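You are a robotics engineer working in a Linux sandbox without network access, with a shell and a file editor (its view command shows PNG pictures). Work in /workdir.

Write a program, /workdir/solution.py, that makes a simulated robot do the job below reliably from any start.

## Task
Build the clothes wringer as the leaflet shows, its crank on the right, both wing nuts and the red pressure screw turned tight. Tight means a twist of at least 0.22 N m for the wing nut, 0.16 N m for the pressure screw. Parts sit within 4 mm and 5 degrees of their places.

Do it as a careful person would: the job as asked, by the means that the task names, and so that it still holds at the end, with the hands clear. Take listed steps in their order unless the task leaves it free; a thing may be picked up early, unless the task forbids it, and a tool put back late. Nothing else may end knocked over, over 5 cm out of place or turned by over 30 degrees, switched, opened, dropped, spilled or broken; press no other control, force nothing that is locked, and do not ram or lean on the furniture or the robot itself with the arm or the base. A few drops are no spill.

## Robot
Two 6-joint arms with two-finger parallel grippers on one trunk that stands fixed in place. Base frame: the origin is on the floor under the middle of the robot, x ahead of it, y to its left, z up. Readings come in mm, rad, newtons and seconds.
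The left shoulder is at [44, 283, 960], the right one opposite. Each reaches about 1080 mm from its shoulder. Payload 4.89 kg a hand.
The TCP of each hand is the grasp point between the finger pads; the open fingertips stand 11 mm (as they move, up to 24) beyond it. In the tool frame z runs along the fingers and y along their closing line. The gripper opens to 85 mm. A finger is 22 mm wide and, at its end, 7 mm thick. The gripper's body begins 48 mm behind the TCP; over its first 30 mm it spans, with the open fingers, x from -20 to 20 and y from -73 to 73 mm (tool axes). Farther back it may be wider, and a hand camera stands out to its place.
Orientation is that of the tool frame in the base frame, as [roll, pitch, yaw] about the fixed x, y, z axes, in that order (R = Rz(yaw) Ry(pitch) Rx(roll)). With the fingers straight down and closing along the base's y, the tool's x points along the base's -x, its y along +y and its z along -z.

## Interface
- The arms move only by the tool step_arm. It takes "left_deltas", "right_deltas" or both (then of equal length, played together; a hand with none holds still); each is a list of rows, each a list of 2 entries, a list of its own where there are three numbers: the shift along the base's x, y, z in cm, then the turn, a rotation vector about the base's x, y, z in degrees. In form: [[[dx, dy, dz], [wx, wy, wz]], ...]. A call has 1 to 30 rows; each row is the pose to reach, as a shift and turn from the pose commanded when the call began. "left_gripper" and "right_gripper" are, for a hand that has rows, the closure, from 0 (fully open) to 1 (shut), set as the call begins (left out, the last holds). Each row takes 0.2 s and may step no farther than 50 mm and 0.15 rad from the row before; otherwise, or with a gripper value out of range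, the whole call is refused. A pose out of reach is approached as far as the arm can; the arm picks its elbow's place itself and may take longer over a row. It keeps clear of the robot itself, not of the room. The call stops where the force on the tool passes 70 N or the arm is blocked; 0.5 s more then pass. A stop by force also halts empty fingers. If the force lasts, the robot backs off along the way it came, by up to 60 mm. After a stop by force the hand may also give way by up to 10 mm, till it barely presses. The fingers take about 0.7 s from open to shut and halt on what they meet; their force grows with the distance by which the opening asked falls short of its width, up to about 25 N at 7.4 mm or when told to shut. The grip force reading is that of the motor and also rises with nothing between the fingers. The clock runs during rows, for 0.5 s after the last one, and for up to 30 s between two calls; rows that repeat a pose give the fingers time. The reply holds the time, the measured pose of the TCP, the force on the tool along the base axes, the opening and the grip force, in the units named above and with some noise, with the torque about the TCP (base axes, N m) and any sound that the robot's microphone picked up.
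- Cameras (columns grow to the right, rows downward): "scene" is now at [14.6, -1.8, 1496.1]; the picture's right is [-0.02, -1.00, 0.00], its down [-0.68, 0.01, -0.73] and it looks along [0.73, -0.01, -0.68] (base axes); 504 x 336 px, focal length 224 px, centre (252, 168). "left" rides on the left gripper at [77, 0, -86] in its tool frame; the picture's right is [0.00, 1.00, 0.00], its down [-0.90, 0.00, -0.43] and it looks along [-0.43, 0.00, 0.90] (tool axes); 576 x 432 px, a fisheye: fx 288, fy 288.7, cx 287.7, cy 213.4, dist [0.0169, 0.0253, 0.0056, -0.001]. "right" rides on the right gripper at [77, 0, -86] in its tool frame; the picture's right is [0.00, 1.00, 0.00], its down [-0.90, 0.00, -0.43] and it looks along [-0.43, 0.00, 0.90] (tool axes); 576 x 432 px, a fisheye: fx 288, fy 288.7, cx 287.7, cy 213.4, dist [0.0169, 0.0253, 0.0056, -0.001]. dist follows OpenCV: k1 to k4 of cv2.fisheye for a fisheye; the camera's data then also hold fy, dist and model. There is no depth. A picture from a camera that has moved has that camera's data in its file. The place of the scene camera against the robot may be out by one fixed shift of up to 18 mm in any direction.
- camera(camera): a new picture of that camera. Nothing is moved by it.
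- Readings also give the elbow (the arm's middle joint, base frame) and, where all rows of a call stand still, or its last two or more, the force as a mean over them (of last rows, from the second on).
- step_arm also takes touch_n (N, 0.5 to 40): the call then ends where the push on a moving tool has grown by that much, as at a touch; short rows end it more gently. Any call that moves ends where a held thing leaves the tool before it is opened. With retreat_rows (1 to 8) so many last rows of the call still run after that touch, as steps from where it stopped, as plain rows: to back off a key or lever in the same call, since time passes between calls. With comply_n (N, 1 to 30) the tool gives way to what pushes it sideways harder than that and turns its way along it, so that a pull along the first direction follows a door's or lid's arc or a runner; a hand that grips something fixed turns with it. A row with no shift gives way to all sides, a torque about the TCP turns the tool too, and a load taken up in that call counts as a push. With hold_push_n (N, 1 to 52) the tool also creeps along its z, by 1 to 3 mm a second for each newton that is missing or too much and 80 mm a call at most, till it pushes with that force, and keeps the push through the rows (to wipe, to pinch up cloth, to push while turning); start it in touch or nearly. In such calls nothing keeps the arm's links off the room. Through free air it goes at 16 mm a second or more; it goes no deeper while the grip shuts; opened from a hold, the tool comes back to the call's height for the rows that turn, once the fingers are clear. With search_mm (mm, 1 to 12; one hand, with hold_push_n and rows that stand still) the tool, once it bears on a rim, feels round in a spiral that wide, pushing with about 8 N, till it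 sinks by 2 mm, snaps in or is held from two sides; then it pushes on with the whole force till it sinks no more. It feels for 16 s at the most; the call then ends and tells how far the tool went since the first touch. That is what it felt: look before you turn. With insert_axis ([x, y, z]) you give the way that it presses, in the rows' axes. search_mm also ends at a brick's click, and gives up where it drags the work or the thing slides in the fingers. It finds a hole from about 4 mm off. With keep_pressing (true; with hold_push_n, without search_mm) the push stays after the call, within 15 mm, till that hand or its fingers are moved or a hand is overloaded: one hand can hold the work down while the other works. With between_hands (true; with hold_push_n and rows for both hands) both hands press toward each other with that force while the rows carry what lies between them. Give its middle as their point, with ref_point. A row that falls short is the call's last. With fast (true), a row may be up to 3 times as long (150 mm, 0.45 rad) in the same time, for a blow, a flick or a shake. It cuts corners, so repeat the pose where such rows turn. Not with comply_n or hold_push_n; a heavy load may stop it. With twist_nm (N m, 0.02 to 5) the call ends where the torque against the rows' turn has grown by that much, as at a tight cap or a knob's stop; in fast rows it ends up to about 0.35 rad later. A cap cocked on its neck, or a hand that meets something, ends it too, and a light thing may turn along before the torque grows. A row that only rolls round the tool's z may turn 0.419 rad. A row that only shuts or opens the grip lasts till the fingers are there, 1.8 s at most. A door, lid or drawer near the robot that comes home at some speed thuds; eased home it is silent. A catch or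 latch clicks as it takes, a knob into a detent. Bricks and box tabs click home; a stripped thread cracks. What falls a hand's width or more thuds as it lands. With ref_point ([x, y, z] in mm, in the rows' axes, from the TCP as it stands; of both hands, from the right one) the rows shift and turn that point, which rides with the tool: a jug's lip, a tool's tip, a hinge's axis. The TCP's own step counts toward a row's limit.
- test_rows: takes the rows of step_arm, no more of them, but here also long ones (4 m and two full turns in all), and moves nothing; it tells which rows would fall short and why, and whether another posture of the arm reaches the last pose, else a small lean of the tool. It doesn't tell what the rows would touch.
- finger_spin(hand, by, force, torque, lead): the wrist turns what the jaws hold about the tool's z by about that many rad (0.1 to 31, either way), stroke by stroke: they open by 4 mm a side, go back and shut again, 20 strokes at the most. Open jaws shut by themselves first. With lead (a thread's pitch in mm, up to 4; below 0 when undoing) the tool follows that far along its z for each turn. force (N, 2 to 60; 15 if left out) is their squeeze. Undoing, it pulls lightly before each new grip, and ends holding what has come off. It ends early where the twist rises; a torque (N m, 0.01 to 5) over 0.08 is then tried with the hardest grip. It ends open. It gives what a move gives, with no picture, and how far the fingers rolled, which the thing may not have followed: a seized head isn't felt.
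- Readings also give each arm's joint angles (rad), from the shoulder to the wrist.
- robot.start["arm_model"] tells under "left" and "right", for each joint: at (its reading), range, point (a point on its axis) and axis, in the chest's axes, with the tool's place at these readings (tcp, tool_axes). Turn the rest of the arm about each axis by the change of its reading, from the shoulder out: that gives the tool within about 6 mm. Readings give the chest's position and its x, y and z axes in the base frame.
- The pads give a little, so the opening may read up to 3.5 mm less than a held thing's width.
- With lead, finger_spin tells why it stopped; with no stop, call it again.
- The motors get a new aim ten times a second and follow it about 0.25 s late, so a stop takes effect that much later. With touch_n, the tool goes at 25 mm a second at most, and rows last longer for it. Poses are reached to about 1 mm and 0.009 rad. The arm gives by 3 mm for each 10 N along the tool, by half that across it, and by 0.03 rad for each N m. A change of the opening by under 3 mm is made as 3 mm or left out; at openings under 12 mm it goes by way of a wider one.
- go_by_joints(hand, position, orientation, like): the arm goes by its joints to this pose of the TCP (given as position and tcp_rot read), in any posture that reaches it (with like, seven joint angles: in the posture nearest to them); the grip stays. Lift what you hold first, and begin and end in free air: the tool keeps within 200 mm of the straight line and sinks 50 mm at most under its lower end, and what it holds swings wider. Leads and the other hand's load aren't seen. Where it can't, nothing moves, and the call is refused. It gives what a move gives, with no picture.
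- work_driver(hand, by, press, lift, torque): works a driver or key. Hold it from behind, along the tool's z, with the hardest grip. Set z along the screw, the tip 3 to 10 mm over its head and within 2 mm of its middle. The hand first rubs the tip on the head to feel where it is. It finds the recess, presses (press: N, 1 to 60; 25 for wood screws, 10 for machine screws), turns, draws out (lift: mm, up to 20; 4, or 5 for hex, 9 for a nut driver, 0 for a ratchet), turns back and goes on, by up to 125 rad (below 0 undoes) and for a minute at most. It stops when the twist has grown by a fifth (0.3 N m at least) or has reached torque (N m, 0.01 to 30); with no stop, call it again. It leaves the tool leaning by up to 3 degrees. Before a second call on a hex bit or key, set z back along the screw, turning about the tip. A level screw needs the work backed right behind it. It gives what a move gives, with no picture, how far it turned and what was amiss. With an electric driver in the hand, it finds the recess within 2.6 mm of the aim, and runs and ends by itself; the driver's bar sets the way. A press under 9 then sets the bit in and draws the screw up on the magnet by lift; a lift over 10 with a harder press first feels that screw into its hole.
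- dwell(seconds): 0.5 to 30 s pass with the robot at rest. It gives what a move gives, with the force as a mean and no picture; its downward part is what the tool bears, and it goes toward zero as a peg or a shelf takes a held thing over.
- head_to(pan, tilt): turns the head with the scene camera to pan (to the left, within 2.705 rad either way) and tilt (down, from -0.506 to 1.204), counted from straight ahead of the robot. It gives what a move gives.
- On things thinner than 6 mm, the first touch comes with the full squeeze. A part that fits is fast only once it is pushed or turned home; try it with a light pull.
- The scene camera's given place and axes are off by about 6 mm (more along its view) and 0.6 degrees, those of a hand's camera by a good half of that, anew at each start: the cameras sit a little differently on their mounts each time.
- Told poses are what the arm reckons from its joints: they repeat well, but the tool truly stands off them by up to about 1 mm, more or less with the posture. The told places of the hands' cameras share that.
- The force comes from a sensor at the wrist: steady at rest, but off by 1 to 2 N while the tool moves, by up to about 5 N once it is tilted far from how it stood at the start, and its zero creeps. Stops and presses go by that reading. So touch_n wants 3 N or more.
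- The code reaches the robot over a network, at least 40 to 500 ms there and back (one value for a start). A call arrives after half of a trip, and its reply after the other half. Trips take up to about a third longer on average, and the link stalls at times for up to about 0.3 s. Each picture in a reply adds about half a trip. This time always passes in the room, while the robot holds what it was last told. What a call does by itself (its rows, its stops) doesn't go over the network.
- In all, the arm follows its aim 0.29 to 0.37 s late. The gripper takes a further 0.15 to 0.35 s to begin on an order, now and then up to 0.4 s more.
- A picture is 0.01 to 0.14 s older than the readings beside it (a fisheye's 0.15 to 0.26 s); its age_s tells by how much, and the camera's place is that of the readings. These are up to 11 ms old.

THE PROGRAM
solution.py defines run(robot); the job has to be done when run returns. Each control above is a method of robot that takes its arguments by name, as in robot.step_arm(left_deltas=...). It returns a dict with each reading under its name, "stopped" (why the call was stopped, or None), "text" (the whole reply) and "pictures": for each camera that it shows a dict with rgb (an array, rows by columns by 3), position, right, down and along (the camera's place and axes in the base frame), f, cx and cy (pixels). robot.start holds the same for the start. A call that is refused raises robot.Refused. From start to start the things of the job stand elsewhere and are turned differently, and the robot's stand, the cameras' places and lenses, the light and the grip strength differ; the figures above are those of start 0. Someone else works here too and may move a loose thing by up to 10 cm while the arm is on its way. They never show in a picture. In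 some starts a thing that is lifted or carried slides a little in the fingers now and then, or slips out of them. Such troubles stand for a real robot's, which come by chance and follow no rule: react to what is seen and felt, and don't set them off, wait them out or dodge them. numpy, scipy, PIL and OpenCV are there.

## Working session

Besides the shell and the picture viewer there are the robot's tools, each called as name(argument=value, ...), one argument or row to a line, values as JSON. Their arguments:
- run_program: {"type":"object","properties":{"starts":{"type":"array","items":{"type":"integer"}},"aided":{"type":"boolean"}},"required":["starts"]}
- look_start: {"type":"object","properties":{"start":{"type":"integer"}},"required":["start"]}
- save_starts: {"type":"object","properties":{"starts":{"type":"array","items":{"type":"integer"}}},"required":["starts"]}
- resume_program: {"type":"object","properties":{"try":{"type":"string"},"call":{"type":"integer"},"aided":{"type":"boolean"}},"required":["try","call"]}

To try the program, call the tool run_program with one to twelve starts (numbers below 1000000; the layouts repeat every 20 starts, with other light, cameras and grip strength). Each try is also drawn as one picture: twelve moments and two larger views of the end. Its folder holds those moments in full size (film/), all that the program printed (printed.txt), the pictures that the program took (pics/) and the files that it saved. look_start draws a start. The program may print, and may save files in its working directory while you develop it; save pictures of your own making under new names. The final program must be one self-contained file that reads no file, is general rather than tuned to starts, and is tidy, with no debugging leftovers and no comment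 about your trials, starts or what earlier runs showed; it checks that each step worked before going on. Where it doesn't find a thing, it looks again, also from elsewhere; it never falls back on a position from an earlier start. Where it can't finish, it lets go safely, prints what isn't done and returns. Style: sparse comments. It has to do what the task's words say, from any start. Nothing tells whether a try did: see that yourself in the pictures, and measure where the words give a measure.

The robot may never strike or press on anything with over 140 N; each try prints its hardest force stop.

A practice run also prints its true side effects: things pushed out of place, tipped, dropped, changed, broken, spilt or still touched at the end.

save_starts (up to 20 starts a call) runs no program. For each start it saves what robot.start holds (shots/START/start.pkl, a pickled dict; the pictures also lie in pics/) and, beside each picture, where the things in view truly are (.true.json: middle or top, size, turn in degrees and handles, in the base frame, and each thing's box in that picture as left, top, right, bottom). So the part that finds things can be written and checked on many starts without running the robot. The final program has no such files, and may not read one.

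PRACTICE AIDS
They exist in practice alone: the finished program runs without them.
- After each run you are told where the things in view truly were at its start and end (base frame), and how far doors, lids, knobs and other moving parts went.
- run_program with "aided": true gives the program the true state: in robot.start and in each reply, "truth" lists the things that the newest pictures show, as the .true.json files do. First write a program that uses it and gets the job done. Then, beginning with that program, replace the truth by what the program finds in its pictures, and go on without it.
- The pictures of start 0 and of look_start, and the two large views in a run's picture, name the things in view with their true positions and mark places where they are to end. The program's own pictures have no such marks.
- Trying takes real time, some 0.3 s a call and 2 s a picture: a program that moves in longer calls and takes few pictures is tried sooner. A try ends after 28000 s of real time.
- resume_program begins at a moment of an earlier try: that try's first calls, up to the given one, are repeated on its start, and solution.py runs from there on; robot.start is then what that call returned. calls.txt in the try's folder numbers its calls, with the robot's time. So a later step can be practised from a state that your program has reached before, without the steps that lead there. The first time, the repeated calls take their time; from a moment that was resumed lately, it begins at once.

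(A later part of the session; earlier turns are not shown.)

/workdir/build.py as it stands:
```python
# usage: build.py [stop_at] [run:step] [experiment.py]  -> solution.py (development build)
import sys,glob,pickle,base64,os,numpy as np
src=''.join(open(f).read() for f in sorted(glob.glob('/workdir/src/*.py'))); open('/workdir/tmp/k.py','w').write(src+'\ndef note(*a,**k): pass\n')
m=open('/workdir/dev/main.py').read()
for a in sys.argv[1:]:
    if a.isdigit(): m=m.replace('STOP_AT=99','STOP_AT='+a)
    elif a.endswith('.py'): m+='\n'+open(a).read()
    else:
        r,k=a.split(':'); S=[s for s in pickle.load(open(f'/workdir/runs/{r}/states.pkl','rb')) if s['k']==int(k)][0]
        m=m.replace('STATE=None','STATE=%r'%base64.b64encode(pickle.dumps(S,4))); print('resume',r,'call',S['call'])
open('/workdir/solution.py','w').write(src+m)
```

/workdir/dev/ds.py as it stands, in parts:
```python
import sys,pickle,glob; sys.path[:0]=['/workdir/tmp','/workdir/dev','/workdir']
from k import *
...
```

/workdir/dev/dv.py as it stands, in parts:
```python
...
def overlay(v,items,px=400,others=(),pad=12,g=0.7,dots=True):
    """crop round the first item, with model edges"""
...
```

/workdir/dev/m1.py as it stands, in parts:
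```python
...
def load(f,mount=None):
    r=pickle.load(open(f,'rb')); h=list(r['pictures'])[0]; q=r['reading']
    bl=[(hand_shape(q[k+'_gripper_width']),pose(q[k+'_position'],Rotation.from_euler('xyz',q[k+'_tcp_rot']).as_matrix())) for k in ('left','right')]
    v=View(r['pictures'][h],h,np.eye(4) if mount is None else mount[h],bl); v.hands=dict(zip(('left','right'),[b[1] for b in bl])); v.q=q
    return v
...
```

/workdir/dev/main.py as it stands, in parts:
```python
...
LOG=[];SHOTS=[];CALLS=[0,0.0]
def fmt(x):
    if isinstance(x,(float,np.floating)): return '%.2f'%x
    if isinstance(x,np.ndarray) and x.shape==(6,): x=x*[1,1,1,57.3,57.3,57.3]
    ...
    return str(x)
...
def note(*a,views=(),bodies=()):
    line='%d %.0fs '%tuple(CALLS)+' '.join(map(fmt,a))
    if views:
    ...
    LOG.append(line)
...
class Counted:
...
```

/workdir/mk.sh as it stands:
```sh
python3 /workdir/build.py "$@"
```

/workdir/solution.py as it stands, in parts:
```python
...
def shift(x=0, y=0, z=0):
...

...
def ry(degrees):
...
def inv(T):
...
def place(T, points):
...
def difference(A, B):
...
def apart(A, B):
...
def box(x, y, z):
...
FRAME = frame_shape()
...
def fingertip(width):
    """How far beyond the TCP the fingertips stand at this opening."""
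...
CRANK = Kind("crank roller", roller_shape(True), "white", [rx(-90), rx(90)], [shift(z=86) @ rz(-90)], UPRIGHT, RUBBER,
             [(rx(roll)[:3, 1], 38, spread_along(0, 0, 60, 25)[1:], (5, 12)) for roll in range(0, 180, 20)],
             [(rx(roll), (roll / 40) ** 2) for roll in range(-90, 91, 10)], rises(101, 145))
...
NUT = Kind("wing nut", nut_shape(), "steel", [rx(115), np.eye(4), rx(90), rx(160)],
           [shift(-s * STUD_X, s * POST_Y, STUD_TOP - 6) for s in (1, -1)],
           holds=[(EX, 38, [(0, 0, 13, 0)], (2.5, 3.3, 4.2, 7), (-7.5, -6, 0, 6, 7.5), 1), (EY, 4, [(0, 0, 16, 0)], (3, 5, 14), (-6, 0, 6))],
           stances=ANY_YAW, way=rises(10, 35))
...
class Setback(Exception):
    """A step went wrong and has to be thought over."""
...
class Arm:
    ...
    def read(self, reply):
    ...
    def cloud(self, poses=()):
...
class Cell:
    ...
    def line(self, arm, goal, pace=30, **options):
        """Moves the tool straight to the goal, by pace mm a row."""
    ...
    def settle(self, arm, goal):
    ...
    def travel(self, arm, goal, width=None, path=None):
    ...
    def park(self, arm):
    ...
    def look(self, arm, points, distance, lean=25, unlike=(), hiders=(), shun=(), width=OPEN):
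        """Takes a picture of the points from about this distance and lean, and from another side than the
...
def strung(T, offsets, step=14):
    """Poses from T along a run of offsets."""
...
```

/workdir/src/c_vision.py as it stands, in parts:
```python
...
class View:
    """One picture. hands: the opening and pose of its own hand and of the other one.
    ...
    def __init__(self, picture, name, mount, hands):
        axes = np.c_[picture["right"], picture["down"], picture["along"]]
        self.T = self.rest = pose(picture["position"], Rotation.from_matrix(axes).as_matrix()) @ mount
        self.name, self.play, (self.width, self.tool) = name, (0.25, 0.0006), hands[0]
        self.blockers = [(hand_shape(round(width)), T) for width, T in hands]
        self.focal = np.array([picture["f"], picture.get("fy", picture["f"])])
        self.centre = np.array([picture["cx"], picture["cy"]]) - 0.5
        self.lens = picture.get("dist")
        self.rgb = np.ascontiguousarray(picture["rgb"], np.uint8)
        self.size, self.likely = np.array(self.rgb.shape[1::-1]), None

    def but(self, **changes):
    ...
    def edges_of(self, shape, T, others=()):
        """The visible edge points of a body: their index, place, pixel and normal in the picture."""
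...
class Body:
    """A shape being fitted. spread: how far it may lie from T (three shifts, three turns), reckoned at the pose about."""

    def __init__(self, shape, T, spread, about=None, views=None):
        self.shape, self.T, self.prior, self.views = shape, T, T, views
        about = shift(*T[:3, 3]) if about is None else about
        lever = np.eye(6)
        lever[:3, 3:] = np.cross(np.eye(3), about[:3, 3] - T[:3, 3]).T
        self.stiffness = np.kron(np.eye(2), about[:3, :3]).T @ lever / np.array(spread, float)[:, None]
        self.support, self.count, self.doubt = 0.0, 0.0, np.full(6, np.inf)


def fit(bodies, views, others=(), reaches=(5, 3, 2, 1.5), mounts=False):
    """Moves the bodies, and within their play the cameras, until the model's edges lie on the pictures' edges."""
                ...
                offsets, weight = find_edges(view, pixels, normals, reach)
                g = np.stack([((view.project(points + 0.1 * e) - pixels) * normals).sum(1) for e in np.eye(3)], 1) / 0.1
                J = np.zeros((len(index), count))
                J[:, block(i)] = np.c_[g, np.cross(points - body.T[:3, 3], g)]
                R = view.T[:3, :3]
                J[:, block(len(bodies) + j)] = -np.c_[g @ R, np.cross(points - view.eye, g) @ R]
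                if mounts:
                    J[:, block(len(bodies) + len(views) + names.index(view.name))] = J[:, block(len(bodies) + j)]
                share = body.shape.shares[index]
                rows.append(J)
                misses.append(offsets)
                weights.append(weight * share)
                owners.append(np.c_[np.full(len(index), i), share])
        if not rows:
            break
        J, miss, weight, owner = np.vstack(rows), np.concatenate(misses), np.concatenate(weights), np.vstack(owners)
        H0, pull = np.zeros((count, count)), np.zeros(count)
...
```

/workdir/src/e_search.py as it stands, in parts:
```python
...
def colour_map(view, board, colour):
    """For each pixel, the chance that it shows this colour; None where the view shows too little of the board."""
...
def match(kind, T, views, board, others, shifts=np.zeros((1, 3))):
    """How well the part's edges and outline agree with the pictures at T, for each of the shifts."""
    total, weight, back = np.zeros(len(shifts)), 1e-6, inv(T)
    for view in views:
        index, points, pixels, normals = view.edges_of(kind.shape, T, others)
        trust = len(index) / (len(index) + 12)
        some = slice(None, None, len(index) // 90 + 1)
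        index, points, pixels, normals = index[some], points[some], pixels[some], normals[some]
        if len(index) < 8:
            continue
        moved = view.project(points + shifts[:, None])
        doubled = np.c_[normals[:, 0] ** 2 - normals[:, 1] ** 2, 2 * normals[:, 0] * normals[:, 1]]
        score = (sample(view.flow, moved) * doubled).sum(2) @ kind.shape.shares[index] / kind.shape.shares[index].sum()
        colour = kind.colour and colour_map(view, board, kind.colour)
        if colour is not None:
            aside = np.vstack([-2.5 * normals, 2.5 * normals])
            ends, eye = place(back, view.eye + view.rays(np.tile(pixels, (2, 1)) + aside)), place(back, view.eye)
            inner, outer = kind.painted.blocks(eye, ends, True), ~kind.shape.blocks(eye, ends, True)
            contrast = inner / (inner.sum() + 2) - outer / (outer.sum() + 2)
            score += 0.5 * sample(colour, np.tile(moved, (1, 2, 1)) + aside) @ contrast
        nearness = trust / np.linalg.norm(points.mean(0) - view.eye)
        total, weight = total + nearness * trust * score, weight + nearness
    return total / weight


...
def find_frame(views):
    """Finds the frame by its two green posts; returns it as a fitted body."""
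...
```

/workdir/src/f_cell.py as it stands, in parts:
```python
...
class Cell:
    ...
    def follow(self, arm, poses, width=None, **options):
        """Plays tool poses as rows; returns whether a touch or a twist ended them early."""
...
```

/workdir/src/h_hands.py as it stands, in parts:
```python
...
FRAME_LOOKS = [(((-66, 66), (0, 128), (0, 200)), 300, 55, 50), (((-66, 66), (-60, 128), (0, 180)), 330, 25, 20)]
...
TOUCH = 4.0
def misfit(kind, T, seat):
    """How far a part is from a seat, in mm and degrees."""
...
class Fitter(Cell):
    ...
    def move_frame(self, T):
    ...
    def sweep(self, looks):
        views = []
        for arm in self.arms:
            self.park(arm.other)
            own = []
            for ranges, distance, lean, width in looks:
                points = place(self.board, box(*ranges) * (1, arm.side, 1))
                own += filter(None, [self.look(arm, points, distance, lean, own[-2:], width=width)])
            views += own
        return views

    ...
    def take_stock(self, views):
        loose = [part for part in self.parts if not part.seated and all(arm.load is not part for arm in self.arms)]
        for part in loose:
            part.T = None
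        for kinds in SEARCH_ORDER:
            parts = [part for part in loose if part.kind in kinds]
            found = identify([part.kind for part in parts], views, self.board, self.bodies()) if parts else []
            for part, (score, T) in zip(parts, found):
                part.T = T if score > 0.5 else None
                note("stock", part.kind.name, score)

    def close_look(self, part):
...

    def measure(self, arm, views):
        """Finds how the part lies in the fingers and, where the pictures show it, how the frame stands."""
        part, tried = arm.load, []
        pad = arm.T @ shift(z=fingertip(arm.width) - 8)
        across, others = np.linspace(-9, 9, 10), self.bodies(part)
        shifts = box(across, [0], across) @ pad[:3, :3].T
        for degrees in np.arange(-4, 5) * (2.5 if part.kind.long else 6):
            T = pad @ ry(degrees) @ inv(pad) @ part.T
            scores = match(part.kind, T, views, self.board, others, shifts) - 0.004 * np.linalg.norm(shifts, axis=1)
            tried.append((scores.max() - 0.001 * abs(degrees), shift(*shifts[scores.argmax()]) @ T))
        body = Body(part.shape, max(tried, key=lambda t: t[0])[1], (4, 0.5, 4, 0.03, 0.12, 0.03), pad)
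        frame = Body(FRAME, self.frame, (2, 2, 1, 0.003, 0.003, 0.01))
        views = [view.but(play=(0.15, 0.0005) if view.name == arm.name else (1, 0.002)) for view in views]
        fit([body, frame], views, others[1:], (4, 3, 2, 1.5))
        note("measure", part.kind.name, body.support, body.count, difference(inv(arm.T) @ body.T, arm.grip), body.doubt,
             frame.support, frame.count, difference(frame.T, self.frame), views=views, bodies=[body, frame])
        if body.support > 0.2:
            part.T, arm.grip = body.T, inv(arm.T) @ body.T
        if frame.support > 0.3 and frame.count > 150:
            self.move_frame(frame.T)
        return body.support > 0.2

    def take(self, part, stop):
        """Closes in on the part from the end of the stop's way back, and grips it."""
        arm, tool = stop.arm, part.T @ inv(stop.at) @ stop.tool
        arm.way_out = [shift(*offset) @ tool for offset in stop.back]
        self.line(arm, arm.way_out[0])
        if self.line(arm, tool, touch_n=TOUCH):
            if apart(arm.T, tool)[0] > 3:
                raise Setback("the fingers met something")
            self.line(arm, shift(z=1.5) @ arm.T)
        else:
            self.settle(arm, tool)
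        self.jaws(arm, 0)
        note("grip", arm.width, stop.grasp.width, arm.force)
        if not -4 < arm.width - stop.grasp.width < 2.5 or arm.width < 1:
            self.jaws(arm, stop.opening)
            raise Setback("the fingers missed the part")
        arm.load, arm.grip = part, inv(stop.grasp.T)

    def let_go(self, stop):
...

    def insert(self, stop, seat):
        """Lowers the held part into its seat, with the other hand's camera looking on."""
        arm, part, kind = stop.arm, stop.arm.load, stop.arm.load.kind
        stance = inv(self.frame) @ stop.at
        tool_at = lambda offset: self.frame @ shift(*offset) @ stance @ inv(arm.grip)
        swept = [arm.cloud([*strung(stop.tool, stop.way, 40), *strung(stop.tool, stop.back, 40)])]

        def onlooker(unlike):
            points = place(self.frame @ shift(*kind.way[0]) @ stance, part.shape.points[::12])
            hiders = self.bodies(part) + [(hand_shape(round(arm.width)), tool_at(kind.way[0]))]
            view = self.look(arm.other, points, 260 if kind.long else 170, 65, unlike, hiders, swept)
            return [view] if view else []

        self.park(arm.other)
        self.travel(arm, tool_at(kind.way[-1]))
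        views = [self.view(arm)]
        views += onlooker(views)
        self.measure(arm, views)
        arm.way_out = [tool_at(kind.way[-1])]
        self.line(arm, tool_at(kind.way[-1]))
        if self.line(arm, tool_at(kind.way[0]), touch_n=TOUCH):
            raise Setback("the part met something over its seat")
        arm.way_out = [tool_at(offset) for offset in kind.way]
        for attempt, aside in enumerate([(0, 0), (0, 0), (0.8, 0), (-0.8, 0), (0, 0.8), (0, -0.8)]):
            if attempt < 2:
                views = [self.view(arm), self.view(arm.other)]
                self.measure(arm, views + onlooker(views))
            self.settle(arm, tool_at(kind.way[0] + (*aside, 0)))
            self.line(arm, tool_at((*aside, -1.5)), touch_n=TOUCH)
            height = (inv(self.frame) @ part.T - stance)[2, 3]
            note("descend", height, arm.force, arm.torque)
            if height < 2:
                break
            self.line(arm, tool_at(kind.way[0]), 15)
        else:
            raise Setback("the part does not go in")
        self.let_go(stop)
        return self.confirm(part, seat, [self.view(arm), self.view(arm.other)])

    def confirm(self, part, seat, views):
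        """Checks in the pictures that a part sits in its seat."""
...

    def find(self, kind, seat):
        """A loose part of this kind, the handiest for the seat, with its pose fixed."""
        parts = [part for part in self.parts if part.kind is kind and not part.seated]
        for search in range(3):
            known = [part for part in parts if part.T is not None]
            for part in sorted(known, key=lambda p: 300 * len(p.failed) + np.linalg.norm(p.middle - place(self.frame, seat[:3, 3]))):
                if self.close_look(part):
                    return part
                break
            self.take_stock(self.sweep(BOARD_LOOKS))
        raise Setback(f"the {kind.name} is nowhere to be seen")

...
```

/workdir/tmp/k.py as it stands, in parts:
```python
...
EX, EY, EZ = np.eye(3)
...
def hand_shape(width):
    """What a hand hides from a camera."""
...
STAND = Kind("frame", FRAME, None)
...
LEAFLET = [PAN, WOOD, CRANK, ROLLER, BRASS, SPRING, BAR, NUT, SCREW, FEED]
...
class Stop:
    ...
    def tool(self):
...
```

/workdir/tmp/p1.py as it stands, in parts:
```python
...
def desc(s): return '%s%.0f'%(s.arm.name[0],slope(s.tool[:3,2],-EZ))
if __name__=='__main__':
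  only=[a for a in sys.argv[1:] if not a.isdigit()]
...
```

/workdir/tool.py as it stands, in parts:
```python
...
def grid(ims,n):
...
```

```bash
cd /workdir; sed -n '14,200p' runs/013_start9/log.txt | cut -c1-190
```

```text
26 50s === step 0 drip pan
31 93s close drip pan 1.38 (1.6 1.5)
31 93s plan drip pan seat (1.1 left 14.8)
33 98s pregrasp 0.67 108.66 (-0.5 0.5 -0.5 -0.4 -0.0 -0.0) #0
39 108s grip 58.00 57.50 (0.5 0.1 -0.3)
41 109s measure drip pan 0.75 74.40 (-0.8 -0.0 0.2 0.1 0.7 0.1) (0.3 0.3 0.5 1.1 0.5 0.1) 0.50 108.38 (0.8 -1.2 0.5 0.0 0.0 -0.1) #1
41 109s plan drip pan seat (0.5 left 14.9)
45 119s measure drip pan 0.64 214.19 (-0.5 0.1 -0.6 -0.7 -0.3 0.1) (0.2 0.2 0.3 0.1 0.3 0.1) 0.51 1305.49 (-0.1 0.7 -0.6 0.0 0.0 0.1) #2
51 131s measure drip pan 0.61 388.44 (0.9 0.0 0.6 -0.4 -0.2 -0.1) (0.2 0.2 0.3 0.1 0.3 0.1) 0.51 1773.65 (-0.3 -0.3 0.7 -0.0 -0.1 -0.2) #3
55 137s descend 4.41 (0.2 0.2 -1.7) (-0.0 -0.1 0.1)
60 143s measure drip pan 0.56 391.46 (-0.2 -0.0 0.5 0.0 0.2 0.0) (0.2 0.2 0.3 0.1 0.3 0.1) 0.51 1767.27 (-0.1 -0.1 -0.3 0.0 -0.1 0.1) #4
64 148s descend 0.49 (-0.2 0.0 2.5) (0.1 0.0 0.0)
68 152s confirm drip pan 0.73 305.81 2.24 0.17 #5
68 152s === step 1 wooden bearing
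73 164s close wooden bearing 1.00 (1.7 1.5)
73 164s plan wooden bearing seat (1.9 left 44.1)
75 169s pregrasp 0.52 236.51 (0.3 0.6 -0.1 0.5 -0.8 -0.5) #6
81 178s grip 25.20 25.20 (0.0 -0.6 3.1)
83 180s measure wooden bearing 0.72 175.72 (0.4 0.2 0.6 1.4 0.2 0.9) (0.4 0.6 0.2 0.5 0.4 1.1) 0.60 281.22 (5.4 2.6 0.5 -0.1 0.1 0.1) #7
83 180s plan wooden bearing seat (1.0 left 44.5)
84 182s   reply step_arm stopped in row 7 (left hand): the held thing left the tool; the commanded pose is now the measured one (heard: thud)
84 182s setback the part slipped out of the fingers
89 193s close wooden bearing 0.91 (1.0 1.0)
89 193s plan wooden bearing seat (1.5 left 44.5)
92 205s pregrasp 0.02 235.66 (0.5 0.1 0.4 0.2 0.3 -0.1) #8
92 205s setback the part is no longer where it was
97 216s close wooden bearing 0.07 (9.7 22.3)
111 252s stock crank roller 1.37
111 252s stock plain roller 1.39
111 252s stock leaf spring 1.26
111 252s stock top bar 1.52
111 252s stock feed board 1.38
111 252s stock pressure screw 1.10
111 252s stock brass bearing 1.14
111 252s stock brass bearing 1.21
111 252s stock wooden bearing 0.82
111 252s stock wooden bearing 0.92
111 252s stock wing nut 1.05
111 252s stock wing nut 0.81
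116 293s close wooden bearing 1.03 (0.8 1.2)
116 293s plan wooden bearing seat (1.7 left 44.3)
118 297s pregrasp 0.51 226.17 (0.5 0.8 -0.4 0.1 -0.2 -0.2) #9
124 306s grip 25.50 25.20 (0.5 -0.7 2.9)
126 308s measure wooden bearing 0.67 172.88 (-0.4 -0.2 -0.1 1.2 -0.7 0.6) (0.5 0.5 0.2 0.5 0.5 1.1) 0.55 240.34 (1.4 0.0 -0.8 0.1 0.0 -0.3) #10
126 308s plan wooden bearing seat (0.7 left 44.5)
130 317s measure wooden bearing 0.65 257.51 (-1.5 0.4 2.3 -1.4 -0.4 -0.8) (0.5 0.2 0.2 0.4 0.5 0.6) 0.35 906.68 (0.6 -2.0 -0.7 0.1 0.2 1.7) #11
136 328s measure wooden bearing 0.50 310.46 (1.3 0.2 -1.4 -0.2 0.4 -0.5) (0.4 0.2 0.2 0.4 0.5 0.7) 0.40 1300.87 (-1.3 0.5 1.0 0.1 -0.3 0.6) #12
140 337s descend -1.37 (-1.0 -0.9 3.1) (0.1 0.1 0.1)
144 342s confirm wooden bearing 0.47 317.92 2.32 0.95 #13
144 342s === step 2 wooden bearing
149 353s close wooden bearing 0.90 (1.7 1.4)
149 353s plan wooden bearing seat (2.2 right 29.8)
151 358s pregrasp 0.46 245.60 (0.7 -0.3 -0.5 0.1 -0.2 0.0) #14
157 368s grip 25.20 25.20 (-2.4 2.0 -0.1)
159 369s measure wooden bearing 0.45 163.02 (8.3 -0.5 -11.5 -0.2 20.7 -0.9) (0.5 0.6 0.4 0.7 0.7 1.2) 0.61 258.82 (0.7 -3.4 0.2 0.2 -0.0 -1.8) #15
159 369s plan wooden bearing seat (0.3 right 29.7)
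163 379s measure wooden bearing 0.34 304.56 (-6.1 -0.6 9.4 -0.5 -19.6 -0.8) (0.6 0.2 0.2 0.5 0.7 0.7) 0.29 757.75 (-2.7 2.0 -0.8 -0.1 0.1 0.4) #16
165 383s setback the part met something over its seat
166 384s plan wooden bearing seat (1.1 right 31.0)
171 396s measure wooden bearing 0.53 307.88 (-1.2 -0.5 1.3 0.7 -0.7 1.4) (0.4 0.2 0.2 0.5 0.6 0.4) 0.33 1184.41 (-2.3 1.6 1.5 -0.1 0.1 0.7) #17
173 399s setback the part met something over its seat
174 400s plan wooden bearing seat (1.0 right 30.1)
179 412s measure wooden bearing 0.56 303.00 (-0.2 0.1 0.5 -0.1 -0.1 0.0) (0.4 0.2 0.2 0.4 0.6 0.4) 0.36 1266.05 (-0.5 0.3 -0.5 0.0 0.1 -0.1) #18
181 415s setback the part met something over its seat
182 416s plan wooden bearing seat (1.0 right 29.6)
187 428s measure wooden bearing 0.58 301.04 (-0.6 -0.1 -0.0 -0.1 -0.4 -0.1) (0.4 0.2 0.2 0.4 0.6 0.4) 0.36 1264.53 (-0.1 0.1 0.2 -0.1 0.3 0.2) #19
189 431s setback the part met something over its seat
189 431s FAILED the wooden bearing could not be put in
```

```bash
cd /workdir; export OMP_NUM_THREADS=1 OPENBLAS_NUM_THREADS=1; cat > dev/sv.py <<'E'
# sv.py run shot[:c] ...  overlay of logged fits (":c" crops round the part)
import sys; sys.path[:0]=['/workdir/dev']
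from ds import *; import dv,tool
KN={k.name:k for k in LEAFLET+[STAND]}
def shots(run):
    S=pickle.load(open(f'/workdir/runs/{run}/shots.pkl','rb'))
    for s in S:
        vs=[]
        for d in s['views']:
            v=View.__new__(View); vars(v).update(d); v.rgb=cv2.imdecode(d['rgb'],1); v.likely=None
            v.blockers=[(hand_shape(round(v.width) if k==0 else 85),T) for k,(_,T) in enumerate(d['blockers'])]; vs.append(v)
        s['views']=vs; s['bodies']=[(KN[n].shape,T) for n,T in s['bodies']]
    return S
def full(v,items,sc=1.0):
    im=tool.gam(cv2.resize(v.rgb[...,::-1],None,fx=sc,fy=sc,interpolation=cv2.INTER_CUBIC))
    for sh,T in items:
        for p in v.edges_of(sh,T,[o for o in items if o[1] is not T])[2]: cv2.circle(im,tuple(np.round(((p+.5)*sc-.5)*16).astype(int)),10,(255,0,255),-1,cv2.LINE_AA,4)
    return im
if __name__=='__main__':
    S=shots(sys.argv[1]); ims=[]
    for a in sys.argv[2:]:
        k,*o=a.split(':'); s=S[int(k)]
        for v in s['views']: ims.append(dv.overlay(v,s['bodies'],300,pad=30,dots='n' not in o[0]) if o else full(v,s['bodies'],0.9))
    cv2.imwrite('/workdir/tmp/a.png',tool.grid(ims,3 if max(i.shape[1] for i in ims)>400 else 5))
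E
python3 dev/sv.py 013_start9 7 11 19
```

```text
(no output)
```

View /workdir/tmp/a.png

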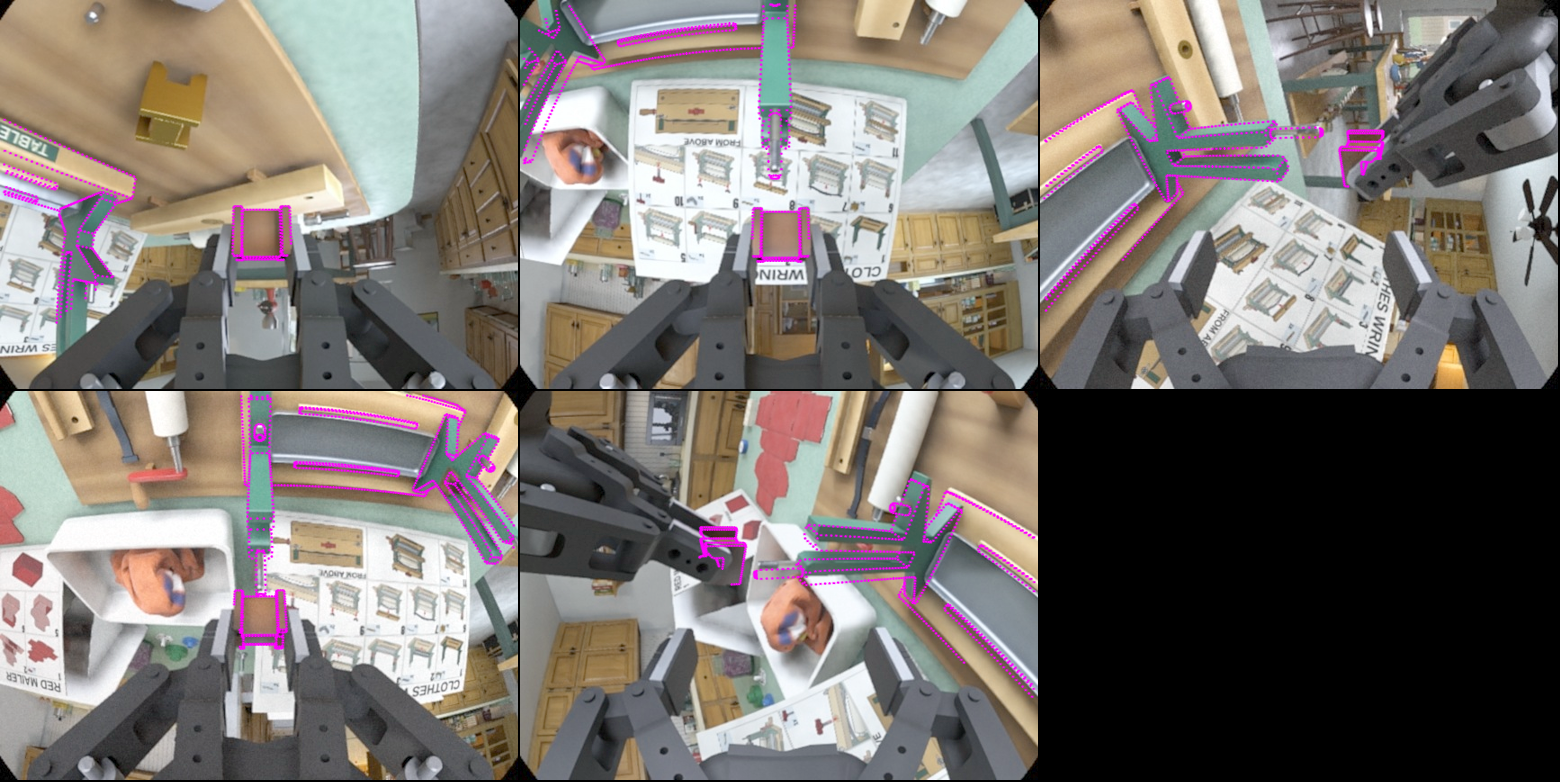

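```bash
cd /workdir; export OMP_NUM_THREADS=1 OPENBLAS_NUM_THREADS=1; python3 - <<'E'
s=open('src/c_vision.py').read()
s=s.replace('''    def __init__(self, shape, T, spread, about=None, views=None):
        self.shape, self.T, self.prior, self.views = shape, T, T, views
''','''    def __init__(self, shape, T, spread, about=None, views=None, weights=1.0):
        self.shape, self.T, self.prior, self.views, self.shares = shape, T, T, views, shape.shares * weights
''').replace("share = body.shape.shares[index]","share = body.shares[index]")
open('src/c_vision.py','w').write(s)
s=open('src/h_hands.py').read()
a=s.index('    def measure(self'); b=s.index('    def take(self')
s=s[:a]+'''    def frame_near(self, points):
        """The frame as a body to be fitted mainly by its edges near these points."""
        away = cdist(place(self.frame, FRAME.points), points).min(1)
        return Body(FRAME, self.frame, (1.5, 1.5, 1, 0.002, 0.002, 0.004), weights=0.02 + np.exp(-(away / 55) ** 2))

    def check_frame(self, views):
        """Makes sure that the frame still stands where it did, and finds it anew if not."""
        frame = Body(FRAME, self.frame, (3, 3, 1, 0.002, 0.002, 0.02))
        fit([frame], [view.but(play=(0.7, 0.002)) for view in views], self.bodies()[1:], (4, 3, 2, 1.5))
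        note("frame", frame.support, frame.count, difference(frame.T, self.frame))
        if frame.count < 300 or (frame.support > 0.4 and apart(frame.T, self.frame)[0] < 2.5 and apart(frame.T, self.frame)[1] < 0.7):
            return True
        views = self.sweep(FRAME_LOOKS)
        frames = [Body(FRAME, T, (5, 5, 1, 0.002, 0.002, 0.03)) for T in (self.frame, frame.T, find_frame(views).T)]
        for frame in frames:
            fit([frame], [view.but(play=(0.4, 0.001)) for view in views], self.bodies()[1:], (8, 5, 3, 2, 1.5))
        frame = max(frames, key=lambda body: body.support)
        note("frame anew", frame.support, difference(frame.T, self.frame))
        if frame.support < 0.35:
            raise Setback("the frame is nowhere to be seen")
        self.move_frame(frame.T)
        return False

    def measure(self, arm, views, entry=None):
        """Finds how the part lies in the fingers. With the points of an entry, returns the frame's pose as this arm meets it there."""
        part, others = arm.load, self.bodies(arm.load)
        pad = arm.T @ shift(z=fingertip(arm.width) - 8)

        def fitted(T):
            bodies = [Body(part.shape, T, (2, 0.5, 2, 0.03, 0.08, 0.03), pad)] + ([] if entry is None else [self.frame_near(entry)])
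            fit(bodies, [view.but(play=(0.15, 0.0005) if view.name == arm.name else (1, 0.002)) for view in views],
                others[len(bodies) - 1:], (4, 3, 2, 1.5))
            return bodies

        bodies = fitted(part.T)
        if bodies[0].support < 0.6:
            across, tried = np.linspace(-10, 10, 11), []
            shifts = box(across, [0], across) @ pad[:3, :3].T
            for degrees in np.arange(-4, 5) * (2.5 if part.kind.long else 6):
                T = pad @ ry(degrees) @ inv(pad) @ part.T
                scores = match(part.kind, T, views, None, others, shifts) - 0.004 * np.linalg.norm(shifts, axis=1)
                tried.append((scores.max(), shift(*shifts[scores.argmax()]) @ T))
            rivals = [fitted(T) for _, T in sorted(tried, key=lambda t: -t[0])[:2]]
            bodies = max([bodies] + rivals, key=lambda found: found[0].support + 0.04 * (found is bodies))
        body, frame = bodies[0], bodies[-1]
        note("measure", body.support, body.count, difference(inv(arm.T) @ body.T, arm.grip), body.doubt[:3],
             *([] if entry is None else [frame.support, frame.count, difference(frame.T, self.frame)]), views=views, bodies=bodies)
        if body.support > 0.2:
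            part.T, arm.grip = body.T, inv(arm.T) @ body.T
        return frame.T

'''+s[b:]
a=s.index('    def insert(self'); b=s.index('    def find(self')
s=s[:a]+'''    def insert(self, stop, seat):
        """Lowers the held part into its seat, with the other hand's camera looking on."""
        arm, part, kind = stop.arm, stop.arm.load, stop.arm.load.kind
        frame, stance = self.frame, inv(self.frame) @ stop.at
        entry = place(frame @ shift(*kind.way[0]) @ stance, part.shape.points[::12])
        swept = [arm.cloud([*strung(stop.tool, stop.way, 40), *strung(stop.tool, stop.back, 40)])]

        def tool_at(offset):
            return frame @ shift(*offset) @ stance @ inv(arm.grip)

        def onlooker(unlike):
            hiders = self.bodies(part) + [(hand_shape(round(arm.width)), tool_at(kind.way[0]))]
            view = self.look(arm.other, entry, 260 if kind.long else 170, 65, unlike, hiders, swept)
            return [view] if view else []

        self.park(arm.other)
        self.travel(arm, tool_at(kind.way[-1]))
        views = [self.view(arm)]
        views += onlooker(views)
        if not self.check_frame(views):
            return False
        frame = self.measure(arm, views, entry)
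        arm.way_out = [tool_at(kind.way[-1])]
        self.line(arm, tool_at(kind.way[-1]))
        if self.line(arm, tool_at(kind.way[0]), touch_n=TOUCH):
            raise Setback("the part met something over its seat")
        arm.way_out = [tool_at(offset) for offset in kind.way]
        for attempt, aside in enumerate([(0, 0), (0, 0), (0.8, 0), (-0.8, 0), (0, 0.8), (0, -0.8)]):
            if attempt < 2:
                views = [self.view(arm), self.view(arm.other)]
                frame = self.measure(arm, views + onlooker(views), entry)
            self.settle(arm, tool_at(kind.way[0] + (*aside, 0)))
            self.line(arm, tool_at((*aside, -1.5)), touch_n=TOUCH)
            height = (inv(frame) @ part.T - stance)[2, 3]
            note("descend", height, arm.force, arm.torque)
            if height < 2:
                break
            self.line(arm, tool_at(kind.way[0]), 15)
        else:
            raise Setback("the part does not go in")
        self.let_go(stop)
        return self.confirm(part, seat, [self.view(arm), self.view(arm.other)])

    def confirm(self, part, seat, views):
        """Checks in the pictures that a part sits in its seat."""
        kind, stance = part.kind, inv(self.frame) @ part.T
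        guess = min((seat @ T for T, _ in kind.stances if kind.painted is not part.shape or kind is NUT or T[2, 3] == 0),
                    key=lambda T: apart(T, stance)[1] if kind is not CRANK else apart(T, seat)[1])
        body = Body(part.shape, self.frame @ guess, (3, 3, 3, 0.08, 0.08, 0.08))
        frame = self.frame_near(place(body.T, part.shape.points[::12]))
        fit([body, frame], [view.but(play=(0.7, 0.002)) for view in views], self.bodies(part)[1:], (4, 3, 2, 1.5))
        mm, degrees = misfit(kind, body.T, frame.T @ seat)
        note("confirm", body.support, body.count, mm, degrees, difference(body.T, frame.T @ guess), views=views, bodies=[body, frame])
        part.T, part.seated = self.frame @ inv(frame.T) @ body.T, body.support > 0.2 and mm < 3.8 and degrees < 8
        return part.seated

'''+s[b:]
s=s.replace('''            self.park(arm.other)
            own = []
            for ranges, distance, lean, width in looks:''','''            self.park(arm.other)
            own = []
            for ranges, distance, lean, width in [] if arm.load else looks:''')
s=s.replace('''                note("stock", part.kind.name, score)
''','''            note("stock", [score for score, _ in found]) if min([1] + [score for score, _ in found]) < 0.8 else None
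''')
open('src/h_hands.py','w').write(s)
s=open('src/e_search.py').read()
s=s.replace("colour = kind.colour and colour_map(view, board, kind.colour)","colour = None if board is None else colour_map(view, board, kind.colour)")
open('src/e_search.py','w').write(s)
E
./mk.sh 10
./mk.sh 9
```

```text
(no output)
```

run_program(
  starts=[9,15,5],
)

```text
start 9: the program ran to its end; ended at 1054 s after 599 calls; force stops 0; side effects: none; picture: runs/014_start9/film.png
truly, at the start (base frame, mm): wringer frame middle [789.0, 12.0, 855.0], turned -90.0 degrees; drip pan middle [785.0, 361.0, 756.0], turned 5.0 degrees; wooden bearing middle [659.0, -41.0, 760.0], turned -142.0 degrees; brass bearing middle [616.0, 83.0, 763.0], turned 32.0 degrees; wooden bearing middle [596.0, 132.0, 760.0], turned -30.0 degrees; brass bearing middle [542.0, -113.0, 754.0], turned -78.0 degrees; crank roller middle [733.0, -219.0, 771.0], turned 0.0 degrees; plain roller middle [704.0, 286.0, 771.0], turned 0.0 degrees; leaf spring middle [699.0, -263.0, 761.0], turned 0.0 degrees; top bar middle [703.0, 223.0, 766.0], turned -177.0 degrees; feed board middle [643.0, -325.0, 766.0], turned 4.0 degrees; wing nut middle [571.0, 39.0, 755.0], turned -101.0 degrees; wing nut middle [577.0, -59.0, 755.0], turned -11.0 degrees; pressure screw middle [609.0, -98.0, 780.0], turned 0.0 degrees; red mailer left inner wall middle [690.0, -458.0, 741.0], turned to 0.0 degrees (shut 90.0, open 0.0); wringer parts board middle [729.0, 12.0, 764.0], turned -90.0 degrees
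truly, at the end (base frame, mm): wringer frame middle [789.0, 12.0, 855.0], turned -90.0 degrees; drip pan middle [789.0, 13.0, 778.0], turned -90.0 degrees; wooden bearing middle [790.0, -98.0, 830.0], turned -90.0 degrees; brass bearing middle [790.0, 122.0, 882.0], turned 90.0 degrees; wooden bearing middle [790.0, 122.0, 830.0], turned -90.0 degrees; brass bearing middle [790.0, -98.0, 882.0], turned -90.0 degrees; crank roller middle [785.0, -17.0, 810.0], turned -90.0 degrees; plain roller middle [790.0, 12.0, 873.0], turned 90.0 degrees; leaf spring middle [790.0, 12.0, 908.0], turned 90.0 degrees; top bar middle [790.0, 12.0, 939.0], turned -90.0 degrees; feed board middle [643.0, -325.0, 766.0], turned 4.0 degrees; wing nut middle [571.0, 39.0, 755.0], turned -102.0 degrees; wing nut middle [577.0, -59.0, 755.0], turned -11.0 degrees; pressure screw middle [609.0, -98.0, 780.0], turned 0.0 degrees; wringer parts board middle [729.0, 12.0, 764.0], turned -90.0 degrees; leaflet middle [1036.0, 113.0, 873.0], turned -95.0 degrees
truly, parts that move: red mailer left inner wall turns from 90 (shut) to 0 (open) degrees: 0 at the start, 0 to 0 on the way, 0 at the end; red mailer left front ear turns from 90 (shut) to 0 (open) degrees: -0 at the start, -0 to -0 on the way, -0 at the end; red mailer left wall top turns from 90 (shut) to 0 (open) degrees: 0 at the start, 0 to 0 on the way, 0 at the end
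reached step 9 time 1053.4 setbacks 5

start 15: the program ran to its end; ended at 1233 s after 610 calls; force stops 0; side effects: none; picture: runs/014_start15/film.png
truly, at the start (base frame, mm): wringer frame middle [785.0, 40.0, 855.0], turned -90.0 degrees; drip pan middle [728.0, 393.0, 756.0], turned 179.0 degrees; wooden bearing middle [570.0, 159.0, 760.0], turned -81.0 degrees; brass bearing middle [622.0, -107.0, 763.0], turned 1.0 degrees; wooden bearing middle [543.0, 34.0, 751.0], turned 64.0 degrees; brass bearing middle [537.0, -115.0, 754.0], turned 92.0 degrees; crank roller middle [729.0, -192.0, 771.0], turned 0.0 degrees; plain roller middle [700.0, 314.0, 771.0], turned 0.0 degrees; leaf spring middle [678.0, -271.0, 761.0], turned -177.0 degrees; top bar middle [695.0, 235.0, 766.0], turned 0.0 degrees; feed board middle [687.0, -377.0, 750.0], turned 180.0 degrees; wing nut middle [631.0, 60.0, 755.0], turned -30.0 degrees; wing nut middle [605.0, 0.0, 759.0], turned 0.0 degrees; pressure screw middle [569.0, -57.0, 758.0], turned 169.0 degrees; red mailer left inner wall middle [690.0, -458.0, 741.0], turned to 0.0 degrees (shut 90.0, open 0.0); wringer parts board middle [725.0, 40.0, 764.0], turned -90.0 degrees
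truly, at the end (base frame, mm): wringer frame middle [785.0, 41.0, 855.0], turned -90.0 degrees; drip pan middle [786.0, 40.0, 778.0], turned 90.0 degrees; wooden bearing middle [786.0, 151.0, 830.0], turned -90.0 degrees; brass bearing middle [787.0, 150.0, 882.0], turned -90.0 degrees; wooden bearing middle [786.0, -69.0, 830.0], turned 90.0 degrees; brass bearing middle [786.0, -70.0, 882.0], turned 90.0 degrees; crank roller middle [781.0, 11.0, 809.0], turned -90.0 degrees; plain roller middle [787.0, 41.0, 873.0], turned 90.0 degrees; leaf spring middle [787.0, 40.0, 908.0], turned -90.0 degrees; top bar middle [787.0, 41.0, 939.0], turned 90.0 degrees; feed board middle [687.0, -377.0, 750.0], turned 180.0 degrees; wing nut middle [631.0, 60.0, 755.0], turned -30.0 degrees; wing nut middle [605.0, 0.0, 759.0], turned 0.0 degrees; pressure screw middle [571.0, -57.0, 758.0], turned 169.0 degrees; wringer parts board middle [725.0, 40.0, 764.0], turned -90.0 degrees; leaflet middle [1040.0, 210.0, 873.0], turned -92.0 degrees
truly, parts that move: red mailer left inner wall turns from 90 (shut) to 0 (open) degrees: 0 at the start, 0 to 0 on the way, 0 at the end; red mailer left front ear turns from 90 (shut) to 0 (open) degrees: -0 at the start, -0 to -0 on the way, -0 at the end; red mailer left wall top turns from 90 (shut) to 0 (open) degrees: 0 at the start, 0 to 0 on the way, 0 at the end; red mailer left outer wall turns from 90 (shut) to 0 (open) degrees: -0 at the start, -0 to -0 on the way, -0 at the end
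reached step 9 time 1232.3 setbacks 4

start 5: the program ran to its end; ended at 1015 s after 467 calls; force stops 0; side effects: none; picture: runs/014_start5/film.png
truly, at the start (base frame, mm): wringer frame middle [985.0, -140.0, 855.0], turned -91.0 degrees; drip pan middle [890.0, 215.0, 756.0], turned -5.0 degrees; wooden bearing middle [847.0, -52.0, 760.0], turned 106.0 degrees; brass bearing middle [765.0, -40.0, 763.0], turned 65.0 degrees; wooden bearing middle [848.0, -240.0, 760.0], turned -161.0 degrees; brass bearing middle [776.0, -292.0, 763.0], turned 0.0 degrees; crank roller middle [923.0, -370.0, 771.0], turned -1.0 degrees; plain roller middle [907.0, 136.0, 771.0], turned -1.0 degrees; leaf spring middle [888.0, -412.0, 761.0], turned -1.0 degrees; top bar middle [847.0, 77.0, 766.0], turned 1.0 degrees; feed board middle [891.0, -508.0, 766.0], turned 172.0 degrees; wing nut middle [804.0, -175.0, 759.0], turned -1.0 degrees; pressure screw middle [749.0, -213.0, 753.0], turned -1.0 degrees
truly, at the end (base frame, mm): wringer frame middle [985.0, -140.0, 855.0], turned -91.0 degrees; drip pan middle [985.0, -139.0, 778.0], turned -91.0 degrees; wooden bearing middle [988.0, -30.0, 830.0], turned 89.0 degrees; brass bearing middle [989.0, -30.0, 882.0], turned 89.0 degrees; wooden bearing middle [983.0, -250.0, 830.0], turned 89.0 degrees; brass bearing middle [983.0, -250.0, 882.0], turned -91.0 degrees; crank roller middle [980.0, -168.0, 809.0], turned -91.0 degrees; plain roller middle [986.0, -140.0, 873.0], turned -91.0 degrees; leaf spring middle [985.0, -139.0, 908.0], turned 89.0 degrees; top bar middle [986.0, -139.0, 939.0], turned 89.0 degrees; feed board middle [891.0, -508.0, 766.0], turned 172.0 degrees; wing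 nut middle [857.0, -133.0, 755.0], turned -1.0 degrees; wing nut middle [804.0, -175.0, 759.0], turned -1.0 degrees; wringer parts board middle [925.0, -138.0, 764.0], turned -91.0 degrees; leaflet middle [1256.0, 16.0, 873.0], turned -88.0 degrees
truly, parts that move: red mailer left inner wall turns from 90 (shut) to 0 (open) degrees: 0 at the start, 0 to 0 on the way, 0 at the end; red mailer left wall top turns from 90 (shut) to 0 (open) degrees: 0 at the start, 0 to 0 on the way, 0 at the end; red mailer left outer wall turns from 90 (shut) to 0 (open) degrees: -0 at the start, -0 to -0 on the way, -0 at the end
reached step 9 time 1013.9 setbacks 1
```

```bash
cd /workdir; cat > dev/lg.sh <<'E'
#!/bin/bash
# lg.sh run [pattern]: short log
grep -E "${2:-===|setback|reply|FAILED|anew|stock|descend|confirm}" /workdir/runs/$1/log.txt | sed -E 's/^([0-9]+) [0-9]+s /\1 /; s/the commanded pose is now the measured one//; s/step_arm stopped in //; s/-0\.0/0/g; s/ 0\.0/ 0/g' | cut -c1-${3:-110}
E
chmod +x dev/lg.sh; for r in 9 15 5; do echo "## $r"; dev/lg.sh 014_start$r | awk '/===/{printf "\n%s %s|",$4,$5;next} /descend/{printf " d%s",$3;next} /confirm/{printf " c%s/%s/%s",$3,$5,$6;next} {printf " [%s]",$0}'; echo; done
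```

```text
## 9
 [26 stock (0.9 0.8)] [26 stock (1.0 0.6)]
0 drip| d0.42 c0.67/2.61/1.24
1 wooden| d103.13 d103.23 d104.75 d85.09 d78.76 d91.46 [119 setback the part does not go in] d-0.51 c0.49/1.05/1.17
2 wooden| d107.73 d108.27 d108.27 d106.21 d104.87 d106.75 [199 setback the part does not go in] d102.79 d102.72 d103.03 d90.97 d101.98 d-1.14 c0.49/1.57/1.52
3 crank| d05 c0.67/1.58/0.15
4 plain| d-0.65 c0.59/1.82/0.69
5 brass| d-1.05 c0.67/1.44/0.98
6 brass| d47.05 d46.17 d56.43 d50.26 d49.22 d45.79 [409 setback the part does not go in] d48.58 d56.83 d44.94 d57.65 d49.63 d48.25 [456 setback the part does not go in] d47.74 d39.37 d38.16 d56.67 d33.49 d38.54 [503 setback the part does not go in] d57.93 d03 c0.59/0.67/1.67
7 leaf| d-0.82 c0.55/1.41/1.36
8 top| d0.68 c0.70/1.93/0.51
## 15

0 drip| d0.84 c0.75/0.93/1.66
1 wooden| d102.00 d102.26 d103.59 d82.76 d86.96 d104.36 [118 setback the part does not go in] d-1.25 c00/0.47/01 d103.98 d102.61 d103.09 d77.39 d-1.29 c0.51/2.05/1.70
2 wooden| d103.06 d103.95 d104.31 d102.37 d43.22 d104.01 [257 setback the part does not go in] d103.74 d-1.78 c0.53/2.21/0.55
3 crank| d-1.22 c0.50/1.45/0.21
4 plain| d-1.34 c0.58/2.85/0.42
5 brass| d-0.53 c0.67/1.69/0.85
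6 brass| d39.51 d32.35 d56.55 d39.50 d29.88 d39.90 [447 setback the part does not go in] d31.41 d29.70 d56.68 d40.31 d24.40 d31.79 [494 setback the part does not go in] d17.63 d38.73 d56.04 d32.64 d34.53 d0.77 c0.65/0.91/1.55
7 leaf| d-0.49 c0.64/0.75/0.40
8 top| d0.51 c0.73/0.50/0.53
## 5

0 drip| d0.12 c0.86/1.49/0.34
1 wooden| d-0.57 c0.54/1.56/1.17
2 wooden| d-0.86 c0.58/1.93/1.08
3 crank| d3.42 d6.60 d8.07 d7.48 d8.76 d6.45 [205 setback the part does not go in] d0.56 c0.62/2.12/0.57
4 plain| d-1.11 c0.47/2.54/08
5 brass| d29.43 d56.71 d56.81 d54.54 d56.14 d-0.97 c0.65/0.64/3.03
6 brass| d57.51 d57.01 d57.81 d-0.46 c0.63/0.87/1.40
7 leaf| d22.95 d-0.88 c0.63/1.42/2.37
8 top| d1.04 c0.74/1.57/0.33
```

```bash
cd /workdir; export OMP_NUM_THREADS=1; ls -la --time-style=full-iso runs/014_start*/solution.py runs/014_start*/printed.txt | cut -c30-; dev/lg.sh 014_start9 "." 170 | awk '$1>=76 && $1<=140' ; dev/lg.sh 014_start9 "descend|measure" 170 | awk '$1>=370 && $1<=412'
```

```text
8 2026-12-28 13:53:58.089647430 +0000 runs/014_start15/printed.txt
8 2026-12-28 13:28:13.159656731 +0000 runs/014_start15/solution.py
8 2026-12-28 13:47:21.108260047 +0000 runs/014_start5/printed.txt
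8 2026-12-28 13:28:12.224077762 +0000 runs/014_start5/solution.py
8 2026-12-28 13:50:47.195175892 +0000 runs/014_start9/printed.txt
8 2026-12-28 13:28:13.110433646 +0000 runs/014_start9/solution.py
79 frame 0.60 925.44 (0.6 -0.1 0.4 0 0.1 0.2)
79 measure 0.50 324.72 (-0.2 -0.2 0.3 1.2 0.1 1.3) (0.5 0.2 0.2) 0.57 111.31 (1.6 -0.9 1.0 0 0 -0.1) #7
85 measure 0.44 470.93 (0.6 -0.2 -0.5 -0.1 0.2 0) (0.4 0.2 0.2) 0.54 202.18 (1.0 -0.8 0.7 0 0 0.1) #8
89 descend 103.13 (-1.9 0.1 0.7) (0.0 -0.1 0)
94 measure 0.47 455.02 (0.1 -0.1 -0.2 -0.2 0.1 -0.3) (0.5 0.2 0.2) 0.54 203.36 (0.8 -0.9 0.7 0 0 0.1) #9
98 descend 103.23 (-3.1 0.6 0.8) (-0.1 -0.2 -0.1)
103 descend 104.75 (-2.0 0 1.1) (0.0 -0.1 0)
108 descend 85.09 (-2.5 -0.9 0.8) (0.1 -0.1 0.1)
113 descend 78.76 (-1.8 0.1 0.2) (0.0 -0.1 0)
118 descend 91.46 (-2.3 -0.1 1.3) (0.1 0 0.1)
119 setback the part does not go in
121 plan wooden bearing seat (0.6 right 44.7)
126 frame 0.61 861.07 (0.6 -0.1 0.4 0 0.1 0.1)
126 measure 0.51 342.00 (1.9 0.2 2.7 0.4 -2.4 0.5) (0.5 0.2 0.2) 0.55 110.28 (1.2 -0.8 -0.1 0 0 0) #10
132 measure 0.47 481.54 (0.1 -0.1 -0.1 -0.9 -0.2 -0.7) (0.4 0.2 0.2) 0.55 204.86 (1.1 -0.8 0.7 0 0 0.1) #11
136 descend -0.51 (-3.0 -1.3 2.3) (0.2 -0.2 0.1)
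140 confirm 0.49 298.20 1.05 1.17 (0.2 -0.3 -1.0 -0.7 0.8 0.4) #12
140 === step 2 wooden bearing
375 measure 0.58 513.56 (0.1 -0.4 0 0.6 0.3 -0.3) (0.4 0.2 0.3) 0.60 200.99 (1.3 -0.9 0.6 0 0 0.1) #40
379 descend 47.05 (-0.4 -0.4 0.3) (0.0 0 0)
384 measure 0.51 536.07 (0.6 0.3 -0.4 -0.3 0.4 0.1) (0.4 0.2 0.3) 0.58 262.21 (1.0 -0.9 0.1 0 0 0) #41
388 descend 46.17 (-0.2 -0.3 -1.7) (0.1 -0.1 -0.1)
393 descend 56.43 (-0.8 -0.4 -0.3) (0.1 0 0)
398 descend 50.26 (2.0 -0.5 0.3) (0.1 -0.1 0)
403 descend 49.22 (-1.4 -0.9 0.4) (0.0 0 0)
408 descend 45.79 (-1.8 -1.0 -1.1) (0.1 0 0)
```

```bash
cd /workdir; cat > dev/x2.py <<'E'
def run(robot):
    c=Cell(Counted(robot)); a=min(c.arms,key=lambda a:a.width); T0=a.T
    def at(p,n=3):
        T=shift(*p)@T0; c.line(a,T,10); c.follow(a,[T]*n); return a.force-F0
    c.follow(a,[T0]*4); F0=a.force.copy(); print(a.name,fmt(F0))
    out=[]
    for z in (-6,-9,-12,-16,-22,-30):
        out.append('%d%s'%(z,fmt(at((0,0,z)))))
    print(*out)
    for ax,nm in ((EX,'x'),(EY,'y')):
        out=[]
        for d in (-0.5,-1,-1.5,-2,-2.5,-3,0,0.5,1,1.5):
            if nm=='y': d=d*0.7+0.4
            f=at(d*ax-30*EZ+(nm=='y')*-1.2*EX,2); out.append('%.1f:%.1f'%((a.T-T0)[:3,3]@ax,f@ax))
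        print(nm,*out)
    for x,opt in ((0,dict(touch_n=8)),(0,dict(touch_n=8,comply_n=1)),(1,dict(touch_n=8,comply_n=1.5)),(-1.2,dict(touch_n=4))):
        at((0,0,0)); at((x,0,0)); s=c.line(a,shift(x,0,-115)@T0,10,**opt); print(x,opt,s,fmt(difference(a.T,T0)),fmt(a.force-F0),'%.0f'%CALLS[1])
        c.line(a,shift(z=(T0-a.T)[2,3])@a.T,15)
    print(c.robot.last['text'][:100]); print(*LOG,sep='\n')
E
./mk.sh dev/x2.py; sed -n 84,90p runs/014_start9/calls.txt
```

```text
84 197.8 s step_arm
85 197.8 s camera
86 200.5 s step_arm
87 201.6 s step_arm
88 202.7 s step_arm
89 204.1 s step_arm
90 205.2 s step_arm
```

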